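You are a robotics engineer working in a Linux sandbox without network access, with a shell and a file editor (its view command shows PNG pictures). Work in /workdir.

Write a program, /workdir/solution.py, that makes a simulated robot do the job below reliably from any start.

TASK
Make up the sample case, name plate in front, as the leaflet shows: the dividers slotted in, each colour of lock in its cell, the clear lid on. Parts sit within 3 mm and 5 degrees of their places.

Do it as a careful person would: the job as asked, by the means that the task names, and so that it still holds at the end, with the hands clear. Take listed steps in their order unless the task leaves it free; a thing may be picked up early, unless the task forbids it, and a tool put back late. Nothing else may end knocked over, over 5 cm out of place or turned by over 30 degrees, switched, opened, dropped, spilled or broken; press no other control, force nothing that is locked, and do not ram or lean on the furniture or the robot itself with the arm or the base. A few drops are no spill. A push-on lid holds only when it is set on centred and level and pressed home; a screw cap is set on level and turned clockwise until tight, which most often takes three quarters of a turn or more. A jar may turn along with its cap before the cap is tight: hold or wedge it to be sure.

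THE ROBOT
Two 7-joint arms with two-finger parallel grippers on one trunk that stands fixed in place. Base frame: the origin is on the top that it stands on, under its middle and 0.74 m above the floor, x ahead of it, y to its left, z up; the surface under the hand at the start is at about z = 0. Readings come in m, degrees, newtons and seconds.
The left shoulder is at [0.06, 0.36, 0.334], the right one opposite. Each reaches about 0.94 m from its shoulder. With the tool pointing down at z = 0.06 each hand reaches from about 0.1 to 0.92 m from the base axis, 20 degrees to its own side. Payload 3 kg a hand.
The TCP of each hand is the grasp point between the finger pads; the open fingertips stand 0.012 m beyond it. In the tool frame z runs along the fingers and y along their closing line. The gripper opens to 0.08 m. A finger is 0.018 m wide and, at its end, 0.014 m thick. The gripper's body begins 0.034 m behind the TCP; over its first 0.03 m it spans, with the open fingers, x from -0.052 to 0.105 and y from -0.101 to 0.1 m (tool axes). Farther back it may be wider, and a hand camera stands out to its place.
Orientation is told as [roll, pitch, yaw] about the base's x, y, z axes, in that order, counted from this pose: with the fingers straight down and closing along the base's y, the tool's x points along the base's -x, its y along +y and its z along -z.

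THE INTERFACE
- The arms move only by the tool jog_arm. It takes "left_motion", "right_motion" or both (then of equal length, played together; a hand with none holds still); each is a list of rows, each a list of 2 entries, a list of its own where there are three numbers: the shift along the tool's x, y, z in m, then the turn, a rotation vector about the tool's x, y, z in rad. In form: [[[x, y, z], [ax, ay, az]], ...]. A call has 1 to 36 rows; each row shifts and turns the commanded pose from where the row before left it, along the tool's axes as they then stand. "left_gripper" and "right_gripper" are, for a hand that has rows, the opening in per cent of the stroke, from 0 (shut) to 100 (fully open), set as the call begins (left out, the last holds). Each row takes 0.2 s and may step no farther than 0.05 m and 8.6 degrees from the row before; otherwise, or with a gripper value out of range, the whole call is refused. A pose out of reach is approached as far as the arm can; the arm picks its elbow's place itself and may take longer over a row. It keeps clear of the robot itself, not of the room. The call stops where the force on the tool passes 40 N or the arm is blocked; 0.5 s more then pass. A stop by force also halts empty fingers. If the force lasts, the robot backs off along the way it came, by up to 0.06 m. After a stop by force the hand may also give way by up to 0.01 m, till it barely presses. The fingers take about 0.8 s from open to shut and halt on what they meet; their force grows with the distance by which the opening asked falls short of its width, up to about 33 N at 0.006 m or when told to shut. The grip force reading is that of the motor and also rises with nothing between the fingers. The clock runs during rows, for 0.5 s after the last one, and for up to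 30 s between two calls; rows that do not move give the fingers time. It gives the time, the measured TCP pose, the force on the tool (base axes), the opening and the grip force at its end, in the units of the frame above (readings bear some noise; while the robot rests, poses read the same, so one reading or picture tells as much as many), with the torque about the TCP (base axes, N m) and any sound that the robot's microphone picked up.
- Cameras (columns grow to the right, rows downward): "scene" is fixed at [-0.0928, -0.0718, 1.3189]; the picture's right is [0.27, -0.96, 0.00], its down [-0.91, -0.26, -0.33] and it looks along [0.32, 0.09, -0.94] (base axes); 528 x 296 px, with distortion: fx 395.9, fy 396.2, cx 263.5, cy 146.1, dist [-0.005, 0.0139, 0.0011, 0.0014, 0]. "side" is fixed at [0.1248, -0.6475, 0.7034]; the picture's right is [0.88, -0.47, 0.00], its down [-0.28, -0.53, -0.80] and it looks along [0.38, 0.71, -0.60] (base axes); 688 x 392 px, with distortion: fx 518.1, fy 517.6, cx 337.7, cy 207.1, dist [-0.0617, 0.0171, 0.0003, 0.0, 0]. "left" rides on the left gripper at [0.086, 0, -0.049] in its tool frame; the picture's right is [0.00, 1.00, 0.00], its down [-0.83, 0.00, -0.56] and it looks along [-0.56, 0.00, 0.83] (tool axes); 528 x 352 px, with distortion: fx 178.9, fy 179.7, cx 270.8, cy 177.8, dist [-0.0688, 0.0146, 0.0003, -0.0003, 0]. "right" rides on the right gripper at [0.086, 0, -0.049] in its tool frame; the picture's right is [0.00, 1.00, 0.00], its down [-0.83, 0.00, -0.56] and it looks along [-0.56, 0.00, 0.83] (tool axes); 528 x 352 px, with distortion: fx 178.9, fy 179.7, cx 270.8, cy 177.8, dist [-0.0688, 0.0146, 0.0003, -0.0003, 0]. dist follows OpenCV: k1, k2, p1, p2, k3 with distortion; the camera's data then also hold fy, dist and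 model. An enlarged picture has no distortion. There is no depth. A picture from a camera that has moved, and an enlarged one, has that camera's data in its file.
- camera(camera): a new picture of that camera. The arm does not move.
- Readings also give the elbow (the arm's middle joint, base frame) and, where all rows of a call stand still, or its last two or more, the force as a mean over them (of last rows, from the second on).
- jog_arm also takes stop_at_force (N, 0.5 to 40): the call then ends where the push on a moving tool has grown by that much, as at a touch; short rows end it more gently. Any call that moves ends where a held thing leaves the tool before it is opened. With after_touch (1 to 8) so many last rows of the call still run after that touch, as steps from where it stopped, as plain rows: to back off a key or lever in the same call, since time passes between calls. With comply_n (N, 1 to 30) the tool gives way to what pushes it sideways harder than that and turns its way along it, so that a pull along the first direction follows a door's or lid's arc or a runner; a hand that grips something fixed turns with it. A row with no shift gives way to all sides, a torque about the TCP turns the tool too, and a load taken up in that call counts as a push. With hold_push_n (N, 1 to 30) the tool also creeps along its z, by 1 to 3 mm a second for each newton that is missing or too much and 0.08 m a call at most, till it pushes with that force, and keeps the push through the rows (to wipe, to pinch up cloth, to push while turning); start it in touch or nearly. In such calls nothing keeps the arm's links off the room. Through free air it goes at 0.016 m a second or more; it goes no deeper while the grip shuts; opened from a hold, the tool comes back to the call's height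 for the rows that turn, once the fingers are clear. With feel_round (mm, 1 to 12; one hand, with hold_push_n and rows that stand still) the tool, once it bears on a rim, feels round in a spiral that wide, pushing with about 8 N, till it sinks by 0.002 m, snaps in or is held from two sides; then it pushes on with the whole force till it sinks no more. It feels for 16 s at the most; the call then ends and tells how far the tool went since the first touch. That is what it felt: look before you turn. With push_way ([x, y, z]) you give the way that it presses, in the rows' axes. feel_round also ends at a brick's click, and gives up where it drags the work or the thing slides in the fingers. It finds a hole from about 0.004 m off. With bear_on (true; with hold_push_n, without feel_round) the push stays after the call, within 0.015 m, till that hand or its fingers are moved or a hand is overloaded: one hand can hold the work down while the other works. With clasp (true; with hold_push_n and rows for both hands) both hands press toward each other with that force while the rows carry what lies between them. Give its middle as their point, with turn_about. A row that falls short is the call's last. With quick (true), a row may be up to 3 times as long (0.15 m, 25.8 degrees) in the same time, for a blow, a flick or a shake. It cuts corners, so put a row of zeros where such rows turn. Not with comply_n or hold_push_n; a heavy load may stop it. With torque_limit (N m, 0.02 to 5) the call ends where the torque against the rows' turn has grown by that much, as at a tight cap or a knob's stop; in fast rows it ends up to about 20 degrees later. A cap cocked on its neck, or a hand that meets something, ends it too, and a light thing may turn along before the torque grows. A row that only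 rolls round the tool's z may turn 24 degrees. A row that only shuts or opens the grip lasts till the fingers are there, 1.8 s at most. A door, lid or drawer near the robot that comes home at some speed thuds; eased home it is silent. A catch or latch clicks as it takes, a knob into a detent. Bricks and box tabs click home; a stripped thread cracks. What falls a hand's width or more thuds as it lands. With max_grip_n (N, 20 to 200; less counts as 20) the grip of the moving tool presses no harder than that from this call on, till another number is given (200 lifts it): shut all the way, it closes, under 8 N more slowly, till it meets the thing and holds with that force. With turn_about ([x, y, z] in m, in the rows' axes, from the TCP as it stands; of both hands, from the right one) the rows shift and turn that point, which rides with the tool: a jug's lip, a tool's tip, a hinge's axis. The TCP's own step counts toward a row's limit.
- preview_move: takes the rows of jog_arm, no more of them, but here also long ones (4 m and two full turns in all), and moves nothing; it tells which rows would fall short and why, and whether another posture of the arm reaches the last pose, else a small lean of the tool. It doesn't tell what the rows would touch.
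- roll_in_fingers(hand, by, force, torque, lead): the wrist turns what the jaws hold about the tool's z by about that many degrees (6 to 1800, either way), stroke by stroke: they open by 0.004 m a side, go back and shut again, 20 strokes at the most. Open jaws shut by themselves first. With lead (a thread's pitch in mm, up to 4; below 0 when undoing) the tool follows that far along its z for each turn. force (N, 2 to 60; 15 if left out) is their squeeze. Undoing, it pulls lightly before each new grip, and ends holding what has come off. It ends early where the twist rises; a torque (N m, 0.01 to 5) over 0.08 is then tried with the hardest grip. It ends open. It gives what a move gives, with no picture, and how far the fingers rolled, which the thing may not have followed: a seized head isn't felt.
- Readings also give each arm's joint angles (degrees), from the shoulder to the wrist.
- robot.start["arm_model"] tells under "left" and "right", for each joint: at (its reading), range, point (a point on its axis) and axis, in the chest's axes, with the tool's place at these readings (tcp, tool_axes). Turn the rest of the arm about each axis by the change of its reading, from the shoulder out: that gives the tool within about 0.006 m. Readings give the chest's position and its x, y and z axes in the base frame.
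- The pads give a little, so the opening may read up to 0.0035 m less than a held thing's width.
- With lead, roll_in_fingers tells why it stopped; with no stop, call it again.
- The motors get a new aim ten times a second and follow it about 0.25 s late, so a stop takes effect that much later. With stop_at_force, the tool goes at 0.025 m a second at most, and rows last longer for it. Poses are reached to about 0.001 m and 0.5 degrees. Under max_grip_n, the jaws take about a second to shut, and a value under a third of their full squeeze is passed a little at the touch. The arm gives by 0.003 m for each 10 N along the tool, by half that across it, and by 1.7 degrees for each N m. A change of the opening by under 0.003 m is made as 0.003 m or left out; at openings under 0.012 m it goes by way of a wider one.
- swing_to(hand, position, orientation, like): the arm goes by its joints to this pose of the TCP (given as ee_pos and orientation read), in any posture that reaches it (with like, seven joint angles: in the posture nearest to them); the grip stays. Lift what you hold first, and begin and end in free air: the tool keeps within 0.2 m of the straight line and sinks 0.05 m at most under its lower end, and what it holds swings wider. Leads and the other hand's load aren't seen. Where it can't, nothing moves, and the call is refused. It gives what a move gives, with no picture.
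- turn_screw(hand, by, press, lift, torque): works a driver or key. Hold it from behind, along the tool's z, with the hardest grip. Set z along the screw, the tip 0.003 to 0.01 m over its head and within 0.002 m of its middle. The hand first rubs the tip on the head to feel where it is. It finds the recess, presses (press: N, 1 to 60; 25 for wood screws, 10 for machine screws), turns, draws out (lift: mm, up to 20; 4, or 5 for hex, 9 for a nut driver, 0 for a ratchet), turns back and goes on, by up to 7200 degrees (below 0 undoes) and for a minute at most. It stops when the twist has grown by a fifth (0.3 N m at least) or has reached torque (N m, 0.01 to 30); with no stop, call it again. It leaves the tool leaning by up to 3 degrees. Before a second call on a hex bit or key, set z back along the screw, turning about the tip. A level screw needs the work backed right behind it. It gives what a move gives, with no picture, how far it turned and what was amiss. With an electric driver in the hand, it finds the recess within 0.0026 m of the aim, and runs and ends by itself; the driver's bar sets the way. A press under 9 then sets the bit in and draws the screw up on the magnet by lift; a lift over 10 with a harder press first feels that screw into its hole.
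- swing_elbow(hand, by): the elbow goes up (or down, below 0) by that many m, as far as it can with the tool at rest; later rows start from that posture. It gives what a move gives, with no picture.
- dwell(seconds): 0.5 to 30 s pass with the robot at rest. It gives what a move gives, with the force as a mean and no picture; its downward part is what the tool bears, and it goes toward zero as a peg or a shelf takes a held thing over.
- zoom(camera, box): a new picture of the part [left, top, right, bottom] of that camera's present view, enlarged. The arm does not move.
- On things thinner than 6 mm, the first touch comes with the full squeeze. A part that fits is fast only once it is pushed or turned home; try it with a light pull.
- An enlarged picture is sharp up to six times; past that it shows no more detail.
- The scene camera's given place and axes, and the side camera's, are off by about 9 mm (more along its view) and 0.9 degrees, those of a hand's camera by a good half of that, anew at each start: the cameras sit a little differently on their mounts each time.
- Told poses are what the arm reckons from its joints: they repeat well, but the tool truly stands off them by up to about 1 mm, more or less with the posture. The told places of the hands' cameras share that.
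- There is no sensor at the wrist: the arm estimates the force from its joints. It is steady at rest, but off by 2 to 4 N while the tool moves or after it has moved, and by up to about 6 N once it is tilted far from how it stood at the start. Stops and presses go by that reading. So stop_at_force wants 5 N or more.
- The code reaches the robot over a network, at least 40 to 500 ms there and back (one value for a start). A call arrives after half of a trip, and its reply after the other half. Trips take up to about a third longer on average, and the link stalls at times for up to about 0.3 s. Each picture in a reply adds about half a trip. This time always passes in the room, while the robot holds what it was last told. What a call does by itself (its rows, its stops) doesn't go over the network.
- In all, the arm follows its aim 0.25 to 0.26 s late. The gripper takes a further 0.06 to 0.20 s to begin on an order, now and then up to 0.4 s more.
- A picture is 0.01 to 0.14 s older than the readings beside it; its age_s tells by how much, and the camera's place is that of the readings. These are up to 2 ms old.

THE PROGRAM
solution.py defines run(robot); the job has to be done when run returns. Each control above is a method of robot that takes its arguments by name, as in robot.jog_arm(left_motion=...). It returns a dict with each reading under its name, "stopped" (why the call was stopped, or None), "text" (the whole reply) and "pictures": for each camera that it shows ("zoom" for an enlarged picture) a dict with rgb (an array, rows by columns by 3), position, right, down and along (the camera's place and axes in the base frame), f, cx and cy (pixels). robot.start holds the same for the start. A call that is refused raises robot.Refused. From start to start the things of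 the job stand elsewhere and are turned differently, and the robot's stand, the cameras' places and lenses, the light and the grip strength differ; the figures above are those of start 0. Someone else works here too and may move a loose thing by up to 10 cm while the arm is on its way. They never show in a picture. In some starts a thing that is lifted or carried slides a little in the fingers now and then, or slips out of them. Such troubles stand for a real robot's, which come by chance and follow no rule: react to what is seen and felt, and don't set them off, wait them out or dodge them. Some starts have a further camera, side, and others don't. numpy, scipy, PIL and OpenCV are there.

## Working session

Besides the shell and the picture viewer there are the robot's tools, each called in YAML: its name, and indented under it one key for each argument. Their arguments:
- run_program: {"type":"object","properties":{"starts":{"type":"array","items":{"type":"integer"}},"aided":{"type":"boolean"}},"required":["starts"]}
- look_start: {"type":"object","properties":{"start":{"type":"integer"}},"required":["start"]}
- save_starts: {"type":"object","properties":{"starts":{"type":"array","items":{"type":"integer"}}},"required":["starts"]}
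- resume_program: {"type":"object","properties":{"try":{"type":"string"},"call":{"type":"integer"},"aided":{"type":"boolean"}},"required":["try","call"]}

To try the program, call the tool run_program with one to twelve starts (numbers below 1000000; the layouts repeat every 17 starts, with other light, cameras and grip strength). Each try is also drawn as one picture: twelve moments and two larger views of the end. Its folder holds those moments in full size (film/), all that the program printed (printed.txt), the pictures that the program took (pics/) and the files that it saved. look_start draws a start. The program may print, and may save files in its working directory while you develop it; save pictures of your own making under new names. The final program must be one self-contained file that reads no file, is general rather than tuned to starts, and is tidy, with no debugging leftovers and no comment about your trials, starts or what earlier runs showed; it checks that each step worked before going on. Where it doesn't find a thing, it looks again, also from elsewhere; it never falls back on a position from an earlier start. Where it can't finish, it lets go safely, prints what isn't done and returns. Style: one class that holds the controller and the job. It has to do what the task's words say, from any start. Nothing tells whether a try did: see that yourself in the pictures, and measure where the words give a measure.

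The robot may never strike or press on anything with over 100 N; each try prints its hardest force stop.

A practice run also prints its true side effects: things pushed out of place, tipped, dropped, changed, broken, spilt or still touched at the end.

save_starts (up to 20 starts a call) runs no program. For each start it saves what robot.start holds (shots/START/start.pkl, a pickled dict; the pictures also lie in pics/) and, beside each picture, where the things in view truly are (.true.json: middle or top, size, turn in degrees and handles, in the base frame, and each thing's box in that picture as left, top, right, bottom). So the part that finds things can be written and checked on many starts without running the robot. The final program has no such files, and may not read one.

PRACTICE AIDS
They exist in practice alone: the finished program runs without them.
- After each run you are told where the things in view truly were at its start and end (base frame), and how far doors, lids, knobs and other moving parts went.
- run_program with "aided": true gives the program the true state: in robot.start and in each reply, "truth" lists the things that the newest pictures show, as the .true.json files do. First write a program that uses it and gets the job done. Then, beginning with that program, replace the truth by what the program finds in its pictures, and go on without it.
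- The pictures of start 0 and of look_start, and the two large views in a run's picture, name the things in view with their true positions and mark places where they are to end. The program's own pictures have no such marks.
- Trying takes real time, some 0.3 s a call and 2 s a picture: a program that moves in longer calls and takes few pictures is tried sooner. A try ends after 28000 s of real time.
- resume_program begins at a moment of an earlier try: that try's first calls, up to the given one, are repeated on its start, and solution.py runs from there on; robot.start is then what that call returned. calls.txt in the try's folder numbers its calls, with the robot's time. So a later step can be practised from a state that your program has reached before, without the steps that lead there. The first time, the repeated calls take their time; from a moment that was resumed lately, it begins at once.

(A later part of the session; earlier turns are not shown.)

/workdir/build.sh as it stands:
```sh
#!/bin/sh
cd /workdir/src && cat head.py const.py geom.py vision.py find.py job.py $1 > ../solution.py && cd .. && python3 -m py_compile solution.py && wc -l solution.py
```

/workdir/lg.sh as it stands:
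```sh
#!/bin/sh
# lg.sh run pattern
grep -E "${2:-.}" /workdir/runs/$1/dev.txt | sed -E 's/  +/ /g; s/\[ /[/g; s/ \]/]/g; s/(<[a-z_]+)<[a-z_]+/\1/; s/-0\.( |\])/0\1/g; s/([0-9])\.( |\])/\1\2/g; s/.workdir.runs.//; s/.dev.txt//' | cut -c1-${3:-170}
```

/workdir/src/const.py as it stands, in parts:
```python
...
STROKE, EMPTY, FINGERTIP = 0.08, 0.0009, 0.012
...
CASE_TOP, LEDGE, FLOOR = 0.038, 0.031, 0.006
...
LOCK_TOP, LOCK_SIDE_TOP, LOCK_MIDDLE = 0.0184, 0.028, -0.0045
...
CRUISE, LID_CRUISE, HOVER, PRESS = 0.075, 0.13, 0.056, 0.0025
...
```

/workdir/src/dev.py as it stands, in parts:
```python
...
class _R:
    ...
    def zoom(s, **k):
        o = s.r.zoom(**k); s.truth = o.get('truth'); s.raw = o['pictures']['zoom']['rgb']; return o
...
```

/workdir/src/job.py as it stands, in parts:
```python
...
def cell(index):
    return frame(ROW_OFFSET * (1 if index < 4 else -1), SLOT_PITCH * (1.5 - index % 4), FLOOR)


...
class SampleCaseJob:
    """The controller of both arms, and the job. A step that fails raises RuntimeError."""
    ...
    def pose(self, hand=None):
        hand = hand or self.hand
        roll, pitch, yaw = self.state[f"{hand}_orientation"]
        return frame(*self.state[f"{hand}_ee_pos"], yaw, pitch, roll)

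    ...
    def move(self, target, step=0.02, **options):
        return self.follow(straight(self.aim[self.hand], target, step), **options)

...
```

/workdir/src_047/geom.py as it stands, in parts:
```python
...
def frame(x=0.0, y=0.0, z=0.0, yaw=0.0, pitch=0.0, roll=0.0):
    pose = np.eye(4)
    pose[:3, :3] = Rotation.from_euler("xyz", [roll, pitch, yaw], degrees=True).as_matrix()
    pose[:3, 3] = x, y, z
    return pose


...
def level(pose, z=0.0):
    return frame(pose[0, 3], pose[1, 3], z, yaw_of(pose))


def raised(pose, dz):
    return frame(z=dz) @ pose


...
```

```bash
cd /workdir && for r in 059_start114 060_start115 061_start112; do echo $r; ./lg.sh $r 'held|STOP|TROUBLE|find_lid|free_lid|slide \[|feel put' 130; done
```

```text
059_start114
[13 t1140] find_lid [216 245.2 8.9] 0.47
[13 t1140] find_lid [208.7 291.6 8.9] 1.00
[30 t1213] find_lid [208.2 291.6 8.9] 1.00
[30 t1226] feel slide<draw_lid 0.1 [-0.5 0.2 0.1 0 0.1 0] [0.4, -0.8, 0.2]
[30 t1236] slide [23.1 -9.6 0 0 0 0]
[31 t1240] find_lid [231.3 282.8 9.3] 1.00
[31 t1253] feel slide<draw_lid -0.4 [-0.4 1 -0.4 0.1 -0.1 0.2] [0.2, -0.2, -0.3]
[31 t1263] slide [9.6 -23.1 0 0 0 0]
[32 t1266] find_lid [241.8 262 9.1] 1.00
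[32 t1266] free_lid [241.8 262 9.1] 0.0
[35 t1288] fit_held_lid [-0.8 0 -0.1 0.1 0.2 0] 0.84
[35 t1300] STOP follow<move stopped in row 7 (right hand): the force on the tool changed by as much as was asked; the commanded po
[35 t1305] feel put_lid<close_lid 2.1 [-0.3 -0.1 2.1 0.2 0 0] [0.5, -1.9, -1.8]
060_start115
[13 t1312] find_lid None 0.00
[13 t1312] find_lid [209.9 380.6 39.1] 0.95
[30 t1368] find_lid [208.9 380.9 39.1] 0.95
[30 t1381] feel slide<draw_lid 0.2 [-0.3 0.3 0.2 -0.1 0 0] [-1.3, -1.2, -0.1]
[30 t1390] slide [25 0 0 0 0 0]
[31 t1395] find_lid [233.4 382 39.4] 1.00
[31 t1406] feel slide<draw_lid 0.6 [-0.4 0.3 0.6 0 -0.1 0.1] [-1.3, -1.1, -0.5]
[31 t1415] slide [23.1 -9.6 0 0 0 0]
[32 t1433] find_lid [255.4 373.4 39.5] 1.00
[32 t1459] feel slide<draw_lid 0.7 [0.3 -0.1 0.7 -0.1 0.1 -0.4] [-1.3, -1.9, -0.4]
[32 t1468] slide [9.6 -23.1 0 0 0 0]
[33 t1485] find_lid [262.8 351 40.7] 1.00
[33 t1485] free_lid [262.8 351 40.7] 0.0
[36 t1517] fit_held_lid [-0.3 0.3 -0.1 -0.2 -0.4 -0.2] 0.80
[36 t1529] feel put_lid<close_lid 2.2 [-0.1 0 2.2 -0.1 -0.1 -0.2] [-2.4, -3.3, 4.2]
061_start112
[13 t998] find_lid [123.5 175.2 -23.4] 1.00
[13 t998] find_lid [123.9 176.3 -23.4] 1.00
[30 t1063] find_lid [122.3 177.8 -23.4] 1.00
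[30 t1074] feel slide<draw_lid -1.0 [-0.6 -0.3 -1 -0.2 0 -0.2] [-0.9, 1.0, -0.3]
[30 t1083] slide [23.1 -9.6 0 0 0 0]
[31 t1086] find_lid [142.8 170.5 -25.7] 1.00
[31 t1086] free_lid [142.8 170.5 -25.7] 0.0
[34 t1111] fit_held_lid [-0.2 0.2 -0.3 -0.3 0.1 0] 0.98
[34 t1120] STOP follow<move stopped in row 7 (right hand): the force on the tool changed by as much as was asked; the commanded po
[34 t1124] feel put_lid<close_lid 2.8 [-0.6 -0.4 2.8 0 -0.1 -0.1] [-0.4, 0.1, 0.1]
```

```bash
cd /workdir && cat > src/exp2.py <<'E'


class _R:
    def __init__(s, r): s.r = r; s.stops = []
    def __getattr__(s, k): return getattr(s.r, k)
    def jog_arm(s, **k):
        o = s.r.jog_arm(**k)
        if o['stopped']: s.stops.append(o['stopped'].split(' at ')[-1][:4] if 'limit' in o['stopped'] else 'soft')
        return o
def run(robot):
    j = SampleCaseJob(_R(robot)); rng = np.random.default_rng(0)
    z = FLOOR + LOCK_TOP + FINGERTIP
    j.aim['right'] = frame(0.2545, -0.0780, z - PRESS, 0)
    j.move(frame(0.2522, -0.0778, z - PRESS), 0.003, stop_at_force=20, rest=2)
    print('first', j.robot.stops); out = {}
    for k in range(360):
        step = (0.003, 0.0008)[k // 2 % 2]
        j.move(level(j.pose(), z + 0.002), 0.003, opening=0.0); j.robot.stops = []
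        T = {t['name']: t for t in robot.zoom(camera='right', box=[150, 50, 400, 300])['truth']}
        if 'green sample lock' not in T or 'sample case' not in T: print('lost', k); break
        P = lambda n: frame(*T[n]['centre'][:2], 0, T[n]['yaw'] + 90)
        goal = level(P('sample case') @ cell(3)) @ frame((0.003, 0)[k % 2], rng.normal() * 0.0005)
        spot = frame(rng.uniform(-0.001, 0.002), 0, z - PRESS); touch, end = P('green sample lock') @ spot, goal @ spot
        j.move(raised(touch, 0.0045), 0.003)
        if j.move(touch, 0.0015, stop_at_force=25) and j.move(end, step, stop_at_force=20, rest=2):
            j.move(frame(*(end - j.pose())[:2, 3]) @ end, step, stop_at_force=20, rest=2)
        o = out.setdefault((step, k % 2), [[], []]); o[0] += j.robot.stops; o[1].append((j.pose() - end)[0, 3] * 1000)
    for key, (s, e) in out.items(): print(key, s, len(e), round(np.mean(e), 2), round(np.std(e), 2))
E
./build.sh exp2.py
```

```text
1753 solution.py
```

resume_program:
  try: "051_start123"
  call: 349
  aided: true

```text
start 123: the program ran to its end; ended at 3110 s after 2162 calls; force stops 2, the hardest at 40 N; side effects: none; picture: runs/062_start123/film.png
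truly, at the start (base frame, m): sample case middle [0.222, -0.012, 0.019], turned 103.0 degrees; long divider middle [0.446, 0.246, 0.017], turned -96.0 degrees; short divider middle [0.35, 0.256, 0.017], turned -96.0 degrees; short divider middle [0.382, 0.253, 0.017], turned -96.0 degrees; short divider middle [0.414, 0.249, 0.017], turned -96.0 degrees; red sample lock middle [0.445, 0.024, 0.009], turned -99.0 degrees; orange sample lock middle [0.379, -0.025, 0.009], turned -92.0 degrees; yellow sample lock middle [0.374, -0.163, 0.009], turned -88.0 degrees; green sample lock middle [0.383, 0.138, 0.009], turned -110.0 degrees; blue sample lock middle [0.274, -0.162, 0.009], turned -64.0 degrees; purple sample lock middle [0.384, -0.074, 0.009], turned -97.0 degrees; white sample lock middle [0.355, 0.065, 0.009], turned -104.0 degrees; black sample lock middle [0.45, 0.107, 0.009], turned -84.0 degrees; clear case lid middle [0.24, 0.259, 0.012], turned -93.0 degrees; lock leaflet middle [0.589, -0.37, 0.133], turned -90.0 degrees; large plunger middle [0.44, -0.323, 0.023], turned -90.0 degrees
truly, at the end (base frame, m): sample case middle [0.221, -0.009, 0.019], turned -90.0 degrees; long divider middle [0.221, -0.009, 0.018], turned -90.0 degrees; short divider middle [0.221, 0.036, 0.018], turned -180.0 degrees; short divider middle [0.221, -0.009, 0.018], turned -180.0 degrees; short divider middle [0.222, -0.054, 0.018], turned 180.0 degrees; red sample lock middle [0.253, 0.057, 0.015], turned -90.0 degrees; orange sample lock middle [0.252, 0.014, 0.015], turned -90.0 degrees; yellow sample lock middle [0.252, -0.031, 0.015], turned -90.0 degrees; green sample lock middle [0.253, -0.077, 0.015], turned -90.0 degrees; blue sample lock middle [0.274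, -0.162, 0.009], turned -64.0 degrees; purple sample lock middle [0.384, -0.074, 0.009], turned -97.0 degrees; white sample lock middle [0.355, 0.065, 0.009], turned -104.0 degrees; black sample lock middle [0.45, 0.107, 0.009], turned -84.0 degrees; clear case lid middle [0.24, 0.259, 0.012], turned -93.0 degrees; large housing middle [0.225, -0.22, 0.018], turned -76.0 degrees; large spring middle [0.38, -0.233, 0.021], turned -90.0 degrees
first ['40 N']
(0.003, 0) ['40 N'] 90 0.24 0.61
(0.003, 1) [] 90 0.13 0.47
(0.0008, 0) [] 90 0.33 0.54
(0.0008, 1) [] 90 0.2 0.55
```

```bash
cd /workdir && sed -i 's/-0.0778, z - PRESS), 0.003/-0.0778, z - PRESS), 0.0008/; s/step = (0.003, 0.0008)\[k \/\/ 2 % 2\]/step = 0.0008/' src/exp2.py && ./build.sh exp2.py
```

```text
1753 solution.py
```

resume_program:
  try: "051_start123"
  call: 349
  aided: true

```text
start 123: the program ran to its end; ended at 3436 s after 2164 calls; force stops 7, the hardest at 40 N; side effects: sm green is still touched; picture: runs/063_start123/film.png
truly, at the start (base frame, m): sample case middle [0.222, -0.012, 0.019], turned 103.0 degrees; long divider middle [0.446, 0.246, 0.017], turned -96.0 degrees; short divider middle [0.35, 0.256, 0.017], turned -96.0 degrees; short divider middle [0.382, 0.253, 0.017], turned -96.0 degrees; short divider middle [0.414, 0.249, 0.017], turned -96.0 degrees; red sample lock middle [0.445, 0.024, 0.009], turned -99.0 degrees; orange sample lock middle [0.379, -0.025, 0.009], turned -92.0 degrees; yellow sample lock middle [0.374, -0.163, 0.009], turned -88.0 degrees; green sample lock middle [0.383, 0.138, 0.009], turned -110.0 degrees; blue sample lock middle [0.274, -0.162, 0.009], turned -64.0 degrees; purple sample lock middle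 [0.384, -0.074, 0.009], turned -97.0 degrees; white sample lock middle [0.355, 0.065, 0.009], turned -104.0 degrees; black sample lock middle [0.45, 0.107, 0.009], turned -84.0 degrees; clear case lid middle [0.24, 0.259, 0.012], turned -93.0 degrees; lock leaflet middle [0.589, -0.37, 0.133], turned -90.0 degrees; large plunger middle [0.44, -0.323, 0.023], turned -90.0 degrees
truly, at the end (base frame, m): sample case middle [0.224, -0.007, 0.019], turned -89.0 degrees; long divider middle [0.224, -0.007, 0.018], turned -89.0 degrees; short divider middle [0.223, 0.039, 0.018], turned -179.0 degrees; short divider middle [0.224, -0.007, 0.018], turned -179.0 degrees; short divider middle [0.225, -0.051, 0.018], turned -179.0 degrees; red sample lock middle [0.254, 0.061, 0.015], turned -89.0 degrees; orange sample lock middle [0.254, 0.017, 0.015], turned -89.0 degrees; yellow sample lock middle [0.255, -0.028, 0.015], turned -89.0 degrees; green sample lock middle [0.25, -0.076, 0.015], turned -89.0 degrees; blue sample lock middle [0.274, -0.162, 0.009], turned -64.0 degrees; purple sample lock middle [0.384, -0.074, 0.009], turned -97.0 degrees; white sample lock middle [0.355, 0.065, 0.009], turned -104.0 degrees; black sample lock middle [0.45, 0.107, 0.009], turned -84.0 degrees; clear case lid middle [0.24, 0.259, 0.012], turned -93.0 degrees; large housing middle [0.225, -0.22, 0.018], turned -76.0 degrees; large spring middle [0.38, -0.233, 0.021], turned -90.0 degrees
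first []
(0.0008, 0) ['40 N', '40 N', 'soft', '40 N', '40 N', '40 N', 'soft'] 180 0.29 0.61
(0.0008, 1) ['soft', '40 N', '40 N'] 180 0.27 0.57
```

```bash
cd /workdir && ./build.sh && cat > lint.py <<'E'
import ast,re,collections
s=open('/workdir/solution.py').read()
t=ast.parse(s)
words=collections.Counter(re.findall(r'[A-Za-z_]\w*',s))
for n in ast.walk(t):
    if isinstance(n,(ast.FunctionDef,ast.ClassDef)) and words[n.name]<2 and n.name!='__init__': print('unused def',n.name)
for n in t.body:
    if isinstance(n,ast.Assign):
        for x in ast.walk(n.targets[0]):
            if isinstance(x,ast.Name) and words[x.id]<2: print('unused const',x.id)
print(re.findall(r'\n{4,}.*',s),[m for m in re.findall(r'(\n+)(# ---.*)',s) if len(m[0])!=3],max(map(len,s.splitlines())),[w for w in ('truth','open(','_log','pickle') if w in s])
E
python3 lint.py; cp solution.py cand_064.py; diff good_047.py solution.py | grep -c '^[<>]'
```

```text
1725 solution.py
[] [] 100 []
62
```

run_program:
  starts: [126,127,128,129,130,131,132,133,134,135,136,137]

```text
start 126: the program ran to its end; ended at 1238 s after 590 calls; force stops 0; side effects: none; picture: runs/064_start126/film.png
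truly, at the start (base frame, m): sample case middle [0.284, -0.032, 0.019], turned -81.0 degrees; long divider middle [0.485, 0.288, 0.017], turned -91.0 degrees; short divider middle [0.389, 0.29, 0.017], turned -91.0 degrees; short divider middle [0.421, 0.289, 0.017], turned -91.0 degrees; short divider middle [0.453, 0.289, 0.017], turned -91.0 degrees; red sample lock middle [0.505, 0.037, 0.009], turned -89.0 degrees; orange sample lock middle [0.424, -0.037, 0.009], turned -121.0 degrees; yellow sample lock middle [0.503, -0.121, 0.009], turned -95.0 degrees; green sample lock middle [0.429, 0.154, 0.009], turned 15.0 degrees; blue sample lock middle [0.414, -0.135, 0.009], turned 88.0 degrees; purple sample lock middle [0.501, -0.019, 0.009], turned -80.0 degrees; white sample lock middle [0.413, 0.035, 0.009], turned -94.0 degrees; black sample lock middle [0.496, 0.12, 0.009], turned -93.0 degrees; clear case lid middle [0.253, 0.209, 0.012], turned -53.0 degrees; sample leaflet middle [0.645, 0.126, 0.133], turned -91.0 degrees; large spring middle [0.43, -0.233, 0.021], turned -90.0 degrees
truly, at the end (base frame, m): sample case middle [0.284, -0.032, 0.019], turned -81.0 degrees; long divider middle [0.285, -0.032, 0.018], turned -81.0 degrees; short divider middle [0.278, 0.012, 0.018], turned -171.0 degrees; short divider middle [0.292, -0.076, 0.018], turned -172.0 degrees; short divider middle [0.285, -0.032, 0.018], turned -171.0 degrees; red sample lock middle [0.305, 0.039, 0.015], turned -82.0 degrees; orange sample lock middle [0.312, -0.005, 0.015], turned -81.0 degrees; yellow sample lock middle [0.318, -0.05, 0.015], turned -82.0 degrees; green sample lock middle [0.325, -0.094, 0.015], turned -81.0 degrees; blue sample lock middle [0.243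, 0.03, 0.015], turned -82.0 degrees; purple sample lock middle [0.252, -0.014, 0.015], turned -81.0 degrees; white sample lock middle [0.258, -0.059, 0.015], turned -80.0 degrees; black sample lock middle [0.263, -0.103, 0.015], turned -82.0 degrees; clear case lid middle [0.286, -0.032, 0.042], turned -81.0 degrees; large plunger middle [0.49, -0.461, 0.023], turned -90.0 degrees; large spring middle [0.43, -0.417, 0.021], turned -90.0 degrees
slot in divider 3: the divider does not go into its slots
lay in the orange lock: the orange lock does not lie flat in the middle of its cell
lay in the orange lock: the lock is not where it was
The case is made up.

start 127: the program ran to its end; ended at 953 s after 446 calls; force stops 0; side effects: none; picture: runs/064_start127/film.png
truly, at the start (base frame, m): sample case middle [0.28, 0.01, 0.019], turned -111.0 degrees; long divider middle [0.498, 0.272, 0.017], turned -82.0 degrees; short divider middle [0.403, 0.258, 0.017], turned -82.0 degrees; short divider middle [0.435, 0.262, 0.017], turned -82.0 degrees; short divider middle [0.467, 0.267, 0.017], turned -82.0 degrees; red sample lock middle [0.503, 0.083, 0.009], turned -84.0 degrees; orange sample lock middle [0.423, 0.028, 0.009], turned -80.0 degrees; yellow sample lock middle [0.487, -0.1, 0.009], turned -71.0 degrees; green sample lock middle [0.424, 0.155, 0.009], turned -99.0 degrees; blue sample lock middle [0.456, -0.044, 0.009], turned -93.0 degrees; purple sample lock middle [0.495, 0.026, 0.009], turned -96.0 degrees; white sample lock middle [0.429, 0.083, 0.009], turned -82.0 degrees; black sample lock middle [0.503, 0.145, 0.009], turned -96.0 degrees; clear case lid middle [0.301, 0.314, 0.012], turned -91.0 degrees; lock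 leaflet middle [0.639, -0.32, 0.133], turned -90.0 degrees; large plunger middle [0.49, -0.273, 0.023], turned -90.0 degrees
truly, at the end (base frame, m): sample case middle [0.28, 0.011, 0.019], turned -111.0 degrees; long divider middle [0.281, 0.01, 0.018], turned -111.0 degrees; short divider middle [0.296, 0.052, 0.018], turned 159.0 degrees; short divider middle [0.281, 0.011, 0.018], turned 159.0 degrees; short divider middle [0.265, -0.031, 0.018], turned 159.0 degrees; red sample lock middle [0.333, 0.062, 0.015], turned -111.0 degrees; orange sample lock middle [0.317, 0.021, 0.015], turned -111.0 degrees; yellow sample lock middle [0.301, -0.022, 0.015], turned -113.0 degrees; green sample lock middle [0.285, -0.062, 0.015], turned -109.0 degrees; blue sample lock middle [0.275, 0.084, 0.015], turned -111.0 degrees; purple sample lock middle [0.259, 0.042, 0.015], turned -111.0 degrees; white sample lock middle [0.244, 0.0, 0.015], turned -111.0 degrees; black sample lock middle [0.228, -0.041, 0.015], turned -111.0 degrees; clear case lid middle [0.281, 0.01, 0.042], turned -111.0 degrees; return spring middle [0.46, -0.625, 0.023], turned -90.0 degrees; return spring middle [0.46, -0.69, 0.023], turned -90.0 degrees
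The case is made up.

start 128: the program ran to its end; ended at 1101 s after 467 calls; force stops 0; side effects: none; picture: runs/064_start128/film.png
truly, at the start (base frame, m): sample case middle [0.226, 0.009, 0.019], turned -85.0 degrees; long divider middle [0.459, 0.283, 0.017], turned -95.0 degrees; short divider middle [0.364, 0.292, 0.017], turned -95.0 degrees; short divider middle [0.396, 0.289, 0.017], turned -95.0 degrees; short divider middle [0.428, 0.286, 0.017], turned -95.0 degrees; red sample lock middle [0.444, 0.038, 0.009], turned -82.0 degrees; orange sample lock middle [0.308, -0.132, 0.009], turned -77.0 degrees; yellow sample lock middle [0.385, -0.032, 0.009], turned -74.0 degrees; green sample lock middle [0.38, 0.116, 0.009], turned -82.0 degrees; blue sample lock middle [0.418, -0.111, 0.009], turned -71.0 degrees; purple sample lock middle [0.453, -0.029, 0.009], turned -93.0 degrees; white sample lock middle [0.352, 0.046, 0.009], turned -97.0 degrees; black sample lock middle [0.39, 0.188, 0.009], turned -99.0 degrees; clear case lid middle [0.22, 0.251, 0.012], turned -108.0 degrees; divider holder middle [0.412, 0.288, 0.007], turned -95.0 degrees; sample leaflet middle [0.595, 0.103, 0.133], turned -89.0 degrees
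truly, at the end (base frame, m): sample case middle [0.227, 0.009, 0.019], turned -85.0 degrees; long divider middle [0.227, 0.009, 0.018], turned -85.0 degrees; short divider middle [0.224, 0.054, 0.018], turned -176.0 degrees; short divider middle [0.227, 0.009, 0.018], turned -175.0 degrees; short divider middle [0.23, -0.036, 0.018], turned -175.0 degrees; red sample lock middle [0.252, 0.079, 0.015], turned -85.0 degrees; orange sample lock middle [0.256, 0.034, 0.015], turned -85.0 degrees; yellow sample lock middle [0.259, -0.011, 0.015], turned -86.0 degrees; green sample lock middle [0.263, -0.055, 0.015], turned -84.0 degrees; blue sample lock middle [0.191, 0.074, 0.015], turned -86.0 degrees; purple sample lock middle [0.194, 0.029, 0.015], turned -86.0 degrees; white sample lock middle [0.198, -0.016, 0.015], turned -84.0 degrees; black sample lock middle [0.201, -0.06, 0.015], turned -86.0 degrees; clear case lid middle [0.228, 0.009, 0.042], turned -85.0 degrees; large plunger middle [0.44, -0.461, 0.023], turned -90.0 degrees; return spring middle [0.41, -0.675, 0.023], turned -90.0 degrees
The case is made up.

start 129: the program ran to its end; ended at 887 s after 423 calls; force stops 0; side effects: none; picture: runs/064_start129/film.png
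truly, at the start (base frame, m): sample case middle [0.236, -0.065, 0.019], turned -103.0 degrees; long divider middle [0.375, 0.194, 0.017], turned -107.0 degrees; short divider middle [0.283, 0.223, 0.017], turned -107.0 degrees; short divider middle [0.314, 0.213, 0.017], turned -107.0 degrees; short divider middle [0.345, 0.204, 0.017], turned -107.0 degrees; red sample lock middle [0.442, -0.021, 0.009], turned -81.0 degrees; orange sample lock middle [0.386, -0.07, 0.009], turned -92.0 degrees; yellow sample lock middle [0.488, -0.177, 0.009], turned -85.0 degrees; green sample lock middle [0.301, 0.102, 0.009], turned -103.0 degrees; blue sample lock middle [0.381, -0.191, 0.009], turned -101.0 degrees; purple sample lock middle [0.451, -0.119, 0.009], turned -96.0 degrees; white sample lock middle [0.371, 0.012, 0.009], turned -82.0 degrees; black sample lock middle [0.446, 0.089, 0.009], turned -85.0 degrees; clear case lid middle [0.122, 0.178, 0.012], turned -114.0 degrees; large spring middle [0.38, -0.283, 0.021], turned -90.0 degrees; sample leaflet middle [0.591, 0.068, 0.133], turned -89.0 degrees
truly, at the end (base frame, m): sample case middle [0.236, -0.066, 0.019], turned -103.0 degrees; long divider middle [0.237, -0.067, 0.018], turned -103.0 degrees; short divider middle [0.247, -0.023, 0.018], turned 167.0 degrees; short divider middle [0.236, -0.067, 0.018], turned 167.0 degrees; short divider middle [0.227, -0.111, 0.018], turned -13.0 degrees; red sample lock middle [0.282, -0.009, 0.015], turned -103.0 degrees; orange sample lock middle [0.27, -0.052, 0.015], turned -104.0 degrees; yellow sample lock middle [0.262, -0.095, 0.015], turned -103.0 degrees; green sample lock middle [0.252, -0.139, 0.015], turned -102.0 degrees; blue sample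 lock middle [0.221, 0.006, 0.015], turned -103.0 degrees; purple sample lock middle [0.211, -0.038, 0.015], turned -102.0 degrees; white sample lock middle [0.201, -0.081, 0.015], turned -102.0 degrees; black sample lock middle [0.191, -0.125, 0.015], turned -103.0 degrees; clear case lid middle [0.236, -0.067, 0.042], turned -103.0 degrees; large plunger middle [0.44, -0.511, 0.023], turned -90.0 degrees; large spring middle [0.38, -0.467, 0.021], turned -90.0 degrees
The case is made up.

start 130: the program ran to its end; ended at 818 s after 403 calls; force stops 0; side effects: none; picture: runs/064_start130/film.png
truly, at the start (base frame, m): sample case middle [0.283, -0.036, 0.019], turned -89.0 degrees; long divider middle [0.457, 0.275, 0.017], turned -113.0 degrees; short divider middle [0.369, 0.312, 0.017], turned -113.0 degrees; short divider middle [0.398, 0.3, 0.017], turned -113.0 degrees; short divider middle [0.428, 0.287, 0.017], turned -113.0 degrees; red sample lock middle [0.501, 0.03, 0.009], turned -89.0 degrees; orange sample lock middle [0.401, -0.019, 0.009], turned -94.0 degrees; yellow sample lock middle [0.503, -0.091, 0.009], turned -87.0 degrees; green sample lock middle [0.432, 0.124, 0.009], turned -69.0 degrees; blue sample lock middle [0.413, -0.118, 0.009], turned 144.0 degrees; purple sample lock middle [0.498, -0.149, 0.009], turned -92.0 degrees; white sample lock middle [0.432, 0.059, 0.009], turned -107.0 degrees; black sample lock middle [0.503, 0.095, 0.009], turned -96.0 degrees; clear case lid middle [0.225, 0.221, 0.012], turned -95.0 degrees; sample leaflet middle [0.639, 0.11, 0.133], turned -90.0 degrees; lock leaflet middle [0.639, -0.37, 0.133], turned -90.0 degrees
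truly, at the end (base frame, m): sample case middle [0.283, -0.036, 0.019], turned -89.0 degrees; long divider middle [0.284, -0.036, 0.018], turned -89.0 degrees; short divider middle [0.283, 0.009, 0.018], turned -179.0 degrees; short divider middle [0.284, -0.036, 0.018], turned -179.0 degrees; short divider middle [0.284, -0.081, 0.018], turned -179.0 degrees; red sample lock middle [0.313, 0.032, 0.015], turned -90.0 degrees; orange sample lock middle [0.314, -0.013, 0.015], turned -89.0 degrees; yellow sample lock middle [0.315, -0.058, 0.015], turned -89.0 degrees; green sample lock middle [0.316, -0.104, 0.015], turned -90.0 degrees; blue sample lock middle [0.252, 0.031, 0.015], turned -88.0 degrees; purple sample lock middle [0.252, -0.014, 0.015], turned -89.0 degrees; white sample lock middle [0.253, -0.059, 0.015], turned -90.0 degrees; black sample lock middle [0.253, -0.104, 0.015], turned -89.0 degrees; clear case lid middle [0.284, -0.036, 0.042], turned -89.0 degrees; large plunger middle [0.49, -0.461, 0.023], turned -90.0 degrees; orange cloth middle [0.269, 0.595, 0.018], its own corners [[0.174, 0.629, 0.001], [0.233, 0.503, 0.002], [0.39, 0.522, 0.001], [0.318, 0.684, 0.001]], 35% lying open
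The case is made up.

start 131: the program ran to its end; ended at 1301 s after 578 calls; force stops 0; side effects: none; picture: runs/064_start131/film.png
truly, at the start (base frame, m): sample case middle [0.268, -0.05, 0.019], turned -79.0 degrees; long divider middle [0.492, 0.188, 0.017], turned -89.0 degrees; short divider middle [0.396, 0.186, 0.017], turned -89.0 degrees; short divider middle [0.428, 0.186, 0.017], turned -89.0 degrees; short divider middle [0.46, 0.187, 0.017], turned -89.0 degrees; red sample lock middle [0.504, -0.02, 0.009], turned -86.0 degrees; orange sample lock middle [0.367, -0.204, 0.009], turned -99.0 degrees; yellow sample lock middle [0.428, -0.073, 0.009], turned -74.0 degrees; green sample lock middle [0.397, 0.087, 0.009], turned -102.0 degrees; blue sample lock middle [0.446, -0.148, 0.009], turned -107.0 degrees; purple sample lock middle [0.502, -0.073, 0.009], turned -92.0 degrees; white sample lock middle [0.429, 0.012, 0.009], turned -93.0 degrees; black sample lock middle [0.502, 0.066, 0.009], turned -90.0 degrees; clear case lid middle [0.284, 0.227, 0.012], turned -81.0 degrees; sample leaflet middle [0.642, 0.071, 0.133], turned -90.0 degrees; large spring middle [0.43, -0.283, 0.021], turned -90.0 degrees
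truly, at the end (base frame, m): sample case middle [0.254, -0.053, 0.019], turned -79.0 degrees; long divider middle [0.255, -0.053, 0.018], turned -79.0 degrees; short divider middle [0.246, -0.009, 0.018], turned -170.0 degrees; short divider middle [0.254, -0.053, 0.018], turned -169.0 degrees; short divider middle [0.263, -0.096, 0.018], turned -169.0 degrees; red sample lock middle [0.273, 0.019, 0.015], turned -81.0 degrees; orange sample lock middle [0.281, -0.025, 0.015], turned -80.0 degrees; yellow sample lock middle [0.289, -0.068, 0.015], turned -80.0 degrees; green sample lock middle [0.297, -0.113, 0.015], turned -79.0 degrees; blue sample lock middle [0.212, 0.008, 0.015], turned -80.0 degrees; purple sample lock middle [0.22, -0.036, 0.015], turned -80.0 degrees; white sample lock middle [0.228, -0.08, 0.015], turned -80.0 degrees; black sample lock middle [0.237, -0.125, 0.015], turned -79.0 degrees; clear case lid middle [0.255, -0.053, 0.042], turned -79.0 degrees; large spring middle [0.43, -0.467, 0.021], turned -90.0 degrees; large plunger middle [0.49, -0.511, 0.023], turned -90.0 degrees
The case is made up.

start 132: the program ran to its end; ended at 1106 s after 526 calls; force stops 0; side effects: none; picture: runs/064_start132/film.png
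truly, at the start (base frame, m): sample case middle [0.271, 0.014, 0.019], turned -105.0 degrees; long divider middle [0.492, 0.288, 0.017], turned -89.0 degrees; short divider middle [0.396, 0.286, 0.017], turned -89.0 degrees; short divider middle [0.428, 0.287, 0.017], turned -89.0 degrees; short divider middle [0.46, 0.288, 0.017], turned -89.0 degrees; red sample lock middle [0.503, 0.083, 0.009], turned -84.0 degrees; orange sample lock middle [0.427, 0.017, 0.009], turned -98.0 degrees; yellow sample lock middle [0.415, -0.1, 0.009], turned -121.0 degrees; green sample lock middle [0.435, 0.155, 0.009], turned 93.0 degrees; blue sample lock middle [0.461, -0.041, 0.009], turned -84.0 degrees; purple sample lock middle [0.496, 0.024, 0.009], turned -89.0 degrees; white sample lock middle [0.436, 0.107, 0.009], turned -87.0 degrees; black sample lock middle [0.502, 0.138, 0.009], turned -98.0 degrees; clear case lid middle [0.239, 0.315, 0.012], turned -52.0 degrees; sample leaflet middle [0.639, 0.16, 0.133], turned -90.0 degrees; divider holder middle [0.444, 0.287, 0.007], turned -89.0 degrees
truly, at the end (base frame, m): sample case middle [0.272, 0.015, 0.019], turned -105.0 degrees; long divider middle [0.272, 0.014, 0.018], turned -105.0 degrees; short divider middle [0.284, 0.057, 0.018], turned 165.0 degrees; short divider middle [0.272, 0.014, 0.018], turned 165.0 degrees; short divider middle [0.261, -0.029, 0.018], turned 165.0 degrees; red sample lock middle [0.319, 0.072, 0.015], turned -104.0 degrees; orange sample lock middle [0.308, 0.028, 0.015], turned -105.0 degrees; yellow sample lock middle [0.296, -0.015, 0.015], turned -105.0 degrees; green sample lock middle [0.285, -0.059, 0.015], turned -105.0 degrees; blue sample lock middle [0.26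, 0.087, 0.015], turned -105.0 degrees; purple sample lock middle [0.247, 0.043, 0.015], turned -105.0 degrees; white sample lock middle [0.235, 0.001, 0.015], turned -104.0 degrees; black sample lock middle [0.224, -0.042, 0.015], turned -105.0 degrees; clear case lid middle [0.273, 0.014, 0.042], turned -105.0 degrees; return spring middle [0.46, -0.625, 0.023], turned -90.0 degrees; return spring middle [0.46, -0.69, 0.023], turned -90.0 degrees
lay in the red lock: the fingers met something on the way down
lay in the green lock: the fingers met something on the way down
The case is made up.

start 133: the program ran to its end; ended at 1073 s after 570 calls; force stops 0; side effects: none; picture: runs/064_start133/film.png
truly, at the start (base frame, m): sample case middle [0.251, 0.062, 0.019], turned -95.0 degrees; long divider middle [0.492, 0.323, 0.017], turned -103.0 degrees; short divider middle [0.398, 0.345, 0.017], turned -103.0 degrees; short divider middle [0.429, 0.337, 0.017], turned -103.0 degrees; short divider middle [0.46, 0.33, 0.017], turned -103.0 degrees; red sample lock middle [0.502, 0.078, 0.009], turned -90.0 degrees; orange sample lock middle [0.316, -0.086, 0.009], turned -87.0 degrees; yellow sample lock middle [0.416, 0.019, 0.009], turned -75.0 degrees; green sample lock middle [0.425, 0.141, 0.009], turned -104.0 degrees; blue sample lock middle [0.418, -0.114, 0.009], turned -71.0 degrees; purple sample lock middle [0.498, -0.044, 0.009], turned -92.0 degrees; white sample lock middle [0.421, 0.077, 0.009], turned -85.0 degrees; black sample lock middle [0.414, 0.22, 0.009], turned -118.0 degrees; clear case lid middle [0.274, 0.334, 0.012], turned 103.0 degrees; sample leaflet middle [0.646, 0.149, 0.133], turned -89.0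 degrees; large spring middle [0.43, -0.183, 0.021], turned -90.0 degrees
truly, at the end (base frame, m): sample case middle [0.251, 0.063, 0.019], turned -95.0 degrees; long divider middle [0.252, 0.063, 0.018], turned 85.0 degrees; short divider middle [0.256, 0.107, 0.018], turned 175.0 degrees; short divider middle [0.252, 0.063, 0.018], turned 174.0 degrees; short divider middle [0.247, 0.018, 0.018], turned 175.0 degrees; red sample lock middle [0.288, 0.126, 0.015], turned -94.0 degrees; orange sample lock middle [0.285, 0.081, 0.015], turned -96.0 degrees; yellow sample lock middle [0.279, 0.037, 0.015], turned -95.0 degrees; green sample lock middle [0.275, -0.007, 0.015], turned -95.0 degrees; blue sample lock middle [0.228, 0.133, 0.015], turned -96.0 degrees; purple sample lock middle [0.223, 0.088, 0.015], turned -96.0 degrees; white sample lock middle [0.218, 0.044, 0.015], turned -95.0 degrees; black sample lock middle [0.215, -0.001, 0.015], turned -95.0 degrees; clear case lid middle [0.252, 0.063, 0.042], turned 85.0 degrees; return spring middle [0.46, -0.625, 0.023], turned -90.0 degrees; return spring middle [0.46, -0.69, 0.023], turned -90.0 degrees
The case is made up.

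start 134: the program ran to its end; ended at 982 s after 459 calls; force stops 0; side effects: none; picture: runs/064_start134/film.png
truly, at the start (base frame, m): sample case middle [0.295, 0.008, 0.019], turned -88.0 degrees; long divider middle [0.497, 0.321, 0.017], turned -87.0 degrees; short divider middle [0.401, 0.316, 0.017], turned -87.0 degrees; short divider middle [0.433, 0.318, 0.017], turned -87.0 degrees; short divider middle [0.465, 0.32, 0.017], turned -87.0 degrees; red sample lock middle [0.5, 0.081, 0.009], turned -86.0 degrees; orange sample lock middle [0.425, 0.018, 0.009], turned -84.0 degrees; yellow sample lock middle [0.503, -0.041, 0.009], turned -87.0 degrees; green sample lock middle [0.403, 0.191, 0.009], turned -85.0 degrees; blue sample lock middle [0.424, -0.061, 0.009], turned 32.0 degrees; purple sample lock middle [0.495, 0.009, 0.009], turned -103.0 degrees; white sample lock middle [0.428, 0.1, 0.009], turned -73.0 degrees; black sample lock middle [0.498, 0.186, 0.009], turned -97.0 degrees; clear case lid middle [0.268, 0.303, 0.012], turned -112.0 degrees; divider holder middle [0.449, 0.319, 0.007], turned -87.0 degrees; sample leaflet middle [0.639, 0.16, 0.133], turned -90.0 degrees
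truly, at the end (base frame, m): sample case middle [0.295, 0.008, 0.019], turned -88.0 degrees; long divider middle [0.296, 0.007, 0.018], turned -89.0 degrees; short divider middle [0.294, 0.052, 0.018], turned 2.0 degrees; short divider middle [0.295, 0.007, 0.018], turned 2.0 degrees; short divider middle [0.297, -0.037, 0.018], turned 2.0 degrees; red sample lock middle [0.325, 0.075, 0.015], turned -89.0 degrees; orange sample lock middle [0.325, 0.031, 0.015], turned -88.0 degrees; yellow sample lock middle [0.326, -0.014, 0.015], turned -89.0 degrees; green sample lock middle [0.328, -0.059, 0.015], turned -88.0 degrees; blue sample lock middle [0.263, 0.074, 0.015], turned -89.0 degrees; purple sample lock middle [0.265, 0.029, 0.015], turned -89.0 degrees; white sample lock middle [0.265, -0.015, 0.015], turned -89.0 degrees; black sample lock middle [0.266, -0.06, 0.015], turned -89.0 degrees; clear case lid middle [0.295, 0.007, 0.042], turned -88.0 degrees; return spring middle [0.46, -0.625, 0.023], turned -90.0 degrees; return spring middle [0.46, -0.69, 0.023], turned -90.0 degrees
The case is made up.

start 135: the program ran to its end; ended at 888 s after 380 calls; force stops 0; side effects: none; picture: runs/064_start135/film.png
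truly, at the start (base frame, m): sample case middle [0.277, -0.08, 0.019], turned -84.0 degrees; long divider middle [0.465, 0.238, 0.017], turned -97.0 degrees; short divider middle [0.37, 0.25, 0.017], turned -97.0 degrees; short divider middle [0.402, 0.246, 0.017], turned -97.0 degrees; short divider middle [0.433, 0.242, 0.017], turned -97.0 degrees; red sample lock middle [0.503, -0.017, 0.009], turned -84.0 degrees; orange sample lock middle [0.433, -0.077, 0.009], turned -92.0 degrees; yellow sample lock middle [0.486, -0.215, 0.009], turned -119.0 degrees; green sample lock middle [0.382, 0.093, 0.009], turned -76.0 degrees; blue sample lock middle [0.397, -0.165, 0.009], turned -175.0 degrees; purple sample lock middle [0.47, -0.148, 0.009], turned -118.0 degrees; white sample lock middle [0.424, 0.009, 0.009], turned -101.0 degrees; black sample lock middle [0.47, 0.093, 0.009], turned -78.0 degrees; clear case lid middle [0.243, 0.193, 0.012], turned -74.0 degrees; sample leaflet middle [0.639, 0.06, 0.133], turned -90.0 degrees; divider holder middle [0.417, 0.244, 0.007], turned -97.0 degrees
truly, at the end (base frame, m): sample case middle [0.277, -0.08, 0.019], turned -84.0 degrees; long divider middle [0.277, -0.08, 0.018], turned -84.0 degrees; short divider middle [0.273, -0.035, 0.018], turned -174.0 degrees; short divider middle [0.277, -0.08, 0.018], turned -174.0 degrees; short divider middle [0.282, -0.124, 0.018], turned -174.0 degrees; red sample lock middle [0.3, -0.01, 0.015], turned -84.0 degrees; orange sample lock middle [0.305, -0.054, 0.015], turned -84.0 degrees; yellow sample lock middle [0.31, -0.098, 0.015], turned -84.0 degrees; green sample lock middle [0.315, -0.142, 0.015], turned -84.0 degrees; blue sample lock middle [0.239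, -0.016, 0.015], turned -84.0 degrees; purple sample lock middle [0.244, -0.06, 0.015], turned -84.0 degrees; white sample lock middle [0.248, -0.105, 0.015], turned -84.0 degrees; black sample lock middle [0.253, -0.15, 0.015], turned -83.0 degrees; clear case lid middle [0.277, -0.08, 0.042], turned -84.0 degrees; large spring middle [0.43, -0.467, 0.021], turned -90.0 degrees; large plunger middle [0.49, -0.511, 0.023], turned -90.0 degrees
The case is made up.

start 136: the program ran to its end; ended at 1172 s after 539 calls; force stops 0; side effects: none; picture: runs/064_start136/film.png
truly, at the start (base frame, m): sample case middle [0.29, -0.077, 0.019], turned -104.0 degrees; long divider middle [0.488, 0.178, 0.017], turned -76.0 degrees; short divider middle [0.395, 0.155, 0.017], turned -76.0 degrees; short divider middle [0.426, 0.163, 0.017], turned -76.0 degrees; short divider middle [0.457, 0.17, 0.017], turned -76.0 degrees; red sample lock middle [0.5, -0.02, 0.009], turned -81.0 degrees; orange sample lock middle [0.426, -0.084, 0.009], turned -99.0 degrees; yellow sample lock middle [0.495, -0.176, 0.009], turned 24.0 degrees; green sample lock middle [0.427, 0.046, 0.009], turned 40.0 degrees; blue sample lock middle [0.426, -0.189, 0.009], turned -102.0 degrees; purple sample lock middle [0.5, -0.105, 0.009], turned -86.0 degrees; white sample lock middle [0.425, -0.017, 0.009], turned -81.0 degrees; black sample lock middle [0.495, 0.055, 0.009], turned -94.0 degrees; clear case lid middle [0.274, 0.222, 0.012], turned -75.0 degrees; lock leaflet middle [0.639, -0.42, 0.133], turned -90.0 degrees; large plunger middle [0.49, -0.373, 0.023], turned -90.0 degrees
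truly, at the end (base frame, m): sample case middle [0.291, -0.078, 0.019], turned -104.0 degrees; long divider middle [0.291, -0.078, 0.018], turned -104.0 degrees; short divider middle [0.302, -0.034, 0.018], turned 166.0 degrees; short divider middle [0.291, -0.078, 0.018], turned 166.0 degrees; short divider middle [0.28, -0.121, 0.018], turned 166.0 degrees; red sample lock middle [0.337, -0.02, 0.015], turned -104.0 degrees; orange sample lock middle [0.325, -0.064, 0.015], turned -104.0 degrees; yellow sample lock middle [0.316, -0.107, 0.015], turned -105.0 degrees; green sample lock middle [0.306, -0.15, 0.015], turned -104.0 degrees; blue sample lock middle [0.277, -0.005, 0.015], turned -105.0 degrees; purple sample lock middle [0.267, -0.048, 0.015], turned -104.0 degrees; white sample lock middle [0.255, -0.093, 0.015], turned -104.0 degrees; black sample lock middle [0.246, -0.136, 0.015], turned -104.0 degrees; clear case lid middle [0.292, -0.078, 0.042], turned -104.0 degrees; large spring middle [0.43, -0.467, 0.021], turned -90.0 degrees; large plunger middle [0.49, -0.511, 0.023], turned -90.0 degrees
lay in the green lock: the lock is not where it was
The case is made up.

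start 137: the program ran to its end; ended at 987 s after 450 calls; force stops 0; side effects: none; picture: runs/064_start137/film.png
truly, at the start (base frame, m): sample case middle [0.264, -0.045, 0.019], turned -75.0 degrees; long divider middle [0.494, 0.172, 0.017], turned -100.0 degrees; short divider middle [0.399, 0.188, 0.017], turned -100.0 degrees; short divider middle [0.43, 0.183, 0.017], turned -100.0 degrees; short divider middle [0.462, 0.178, 0.017], turned -100.0 degrees; red sample lock middle [0.497, -0.031, 0.009], turned -85.0 degrees; orange sample lock middle [0.425, -0.079, 0.009], turned -95.0 degrees; yellow sample lock middle [0.467, -0.198, 0.009], turned -68.0 degrees; green sample lock middle [0.422, 0.081, 0.009], turned -87.0 degrees; blue sample lock middle [0.353, -0.206, 0.009], turned -69.0 degrees; purple sample lock middle [0.5, -0.127, 0.009], turned -127.0 degrees; white sample lock middle [0.399, -0.016, 0.009], turned -84.0 degrees; black sample lock middle [0.504, 0.037, 0.009], turned -117.0 degrees; clear case lid middle [0.233, 0.192, 0.012], turned -104.0 degrees; lock leaflet middle [0.639, -0.42, 0.133], turned -90.0 degrees; sample leaflet middle [0.649, 0.046, 0.133], turned -90.0 degrees
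truly, at the end (base frame, m): sample case middle [0.264, -0.045, 0.019], turned -75.0 degrees; long divider middle [0.265, -0.044, 0.018], turned -76.0 degrees; short divider middle [0.253, -0.001, 0.018], turned -166.0 degrees; short divider middle [0.265, -0.045, 0.018], turned -166.0 degrees; short divider middle [0.276, -0.088, 0.018], turned -166.0 degrees; red sample lock middle [0.277, 0.028, 0.015], turned -75.0 degrees; orange sample lock middle [0.289, -0.015, 0.015], turned -75.0 degrees; yellow sample lock middle [0.301, -0.058, 0.015], turned -75.0 degrees; green sample lock middle [0.312, -0.102, 0.015], turned -76.0 degrees; blue sample lock middle [0.219, 0.013, 0.015], turned -75.0 degrees; purple sample lock middle [0.229, -0.03, 0.015], turned -76.0 degrees; white sample lock middle [0.241, -0.074, 0.015], turned -75.0 degrees; black sample lock middle [0.252, -0.117, 0.015], turned -75.0 degrees; clear case lid middle [0.265, -0.044, 0.042], turned -75.0 degrees; large spring middle [0.43, -0.467, 0.021], turned -90.0 degrees; large plunger middle [0.49, -0.511, 0.023], turned -90.0 degrees
The case is made up.
```

```bash
cd /workdir && cmp solution.py cand_064.py && echo same && python3 lint.py; python3 -c "import ast;ast.parse(open('solution.py').read());print('ok')"; ls runs | grep '^064'; ls runs/064_start126; cat chk.py
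```

```text
same
[] [] 100 []
ok
064_start126
064_start127
064_start128
064_start129
064_start130
064_start131
064_start132
064_start133
064_start134
064_start135
064_start136
064_start137
calls.txt
film
film.png
pics
printed.txt
solution.py
import numpy as np,sys
# each line: start, then x y yaw (mm, deg) of case, long, 3 short, 8 locks, lid
for line in sys.stdin:
    v=list(map(float,line.split()))
    if not v: continue
    s=int(v[0]);P=np.array(v[1:]).reshape(-1,3);c=P[0];a=np.radians(c[2]+90)
    R=np.array([[np.cos(a),-np.sin(a)],[np.sin(a),np.cos(a)]])
    G=[(0,0),(0,44.75),(0,0),(0,-44.75)]+[(30.75*(1 if i<4 else -1),44.75*(1.5-i%4)) for i in range(8)]+[(0,0)]
    d=np.linalg.norm((P[1:,:2]-c[:2])@R-G,axis=1)
    off=np.array([0,90,90,90]+[0]*9);per=np.array([180]*4+[360]*8+[180])
    t=abs((P[1:,2]-c[2]-off+per/2)%per-per/2)
    print(s,'worst mm %.1f (part %d) deg %.0f'%(d.max(),d.argmax(),t.max()))
```

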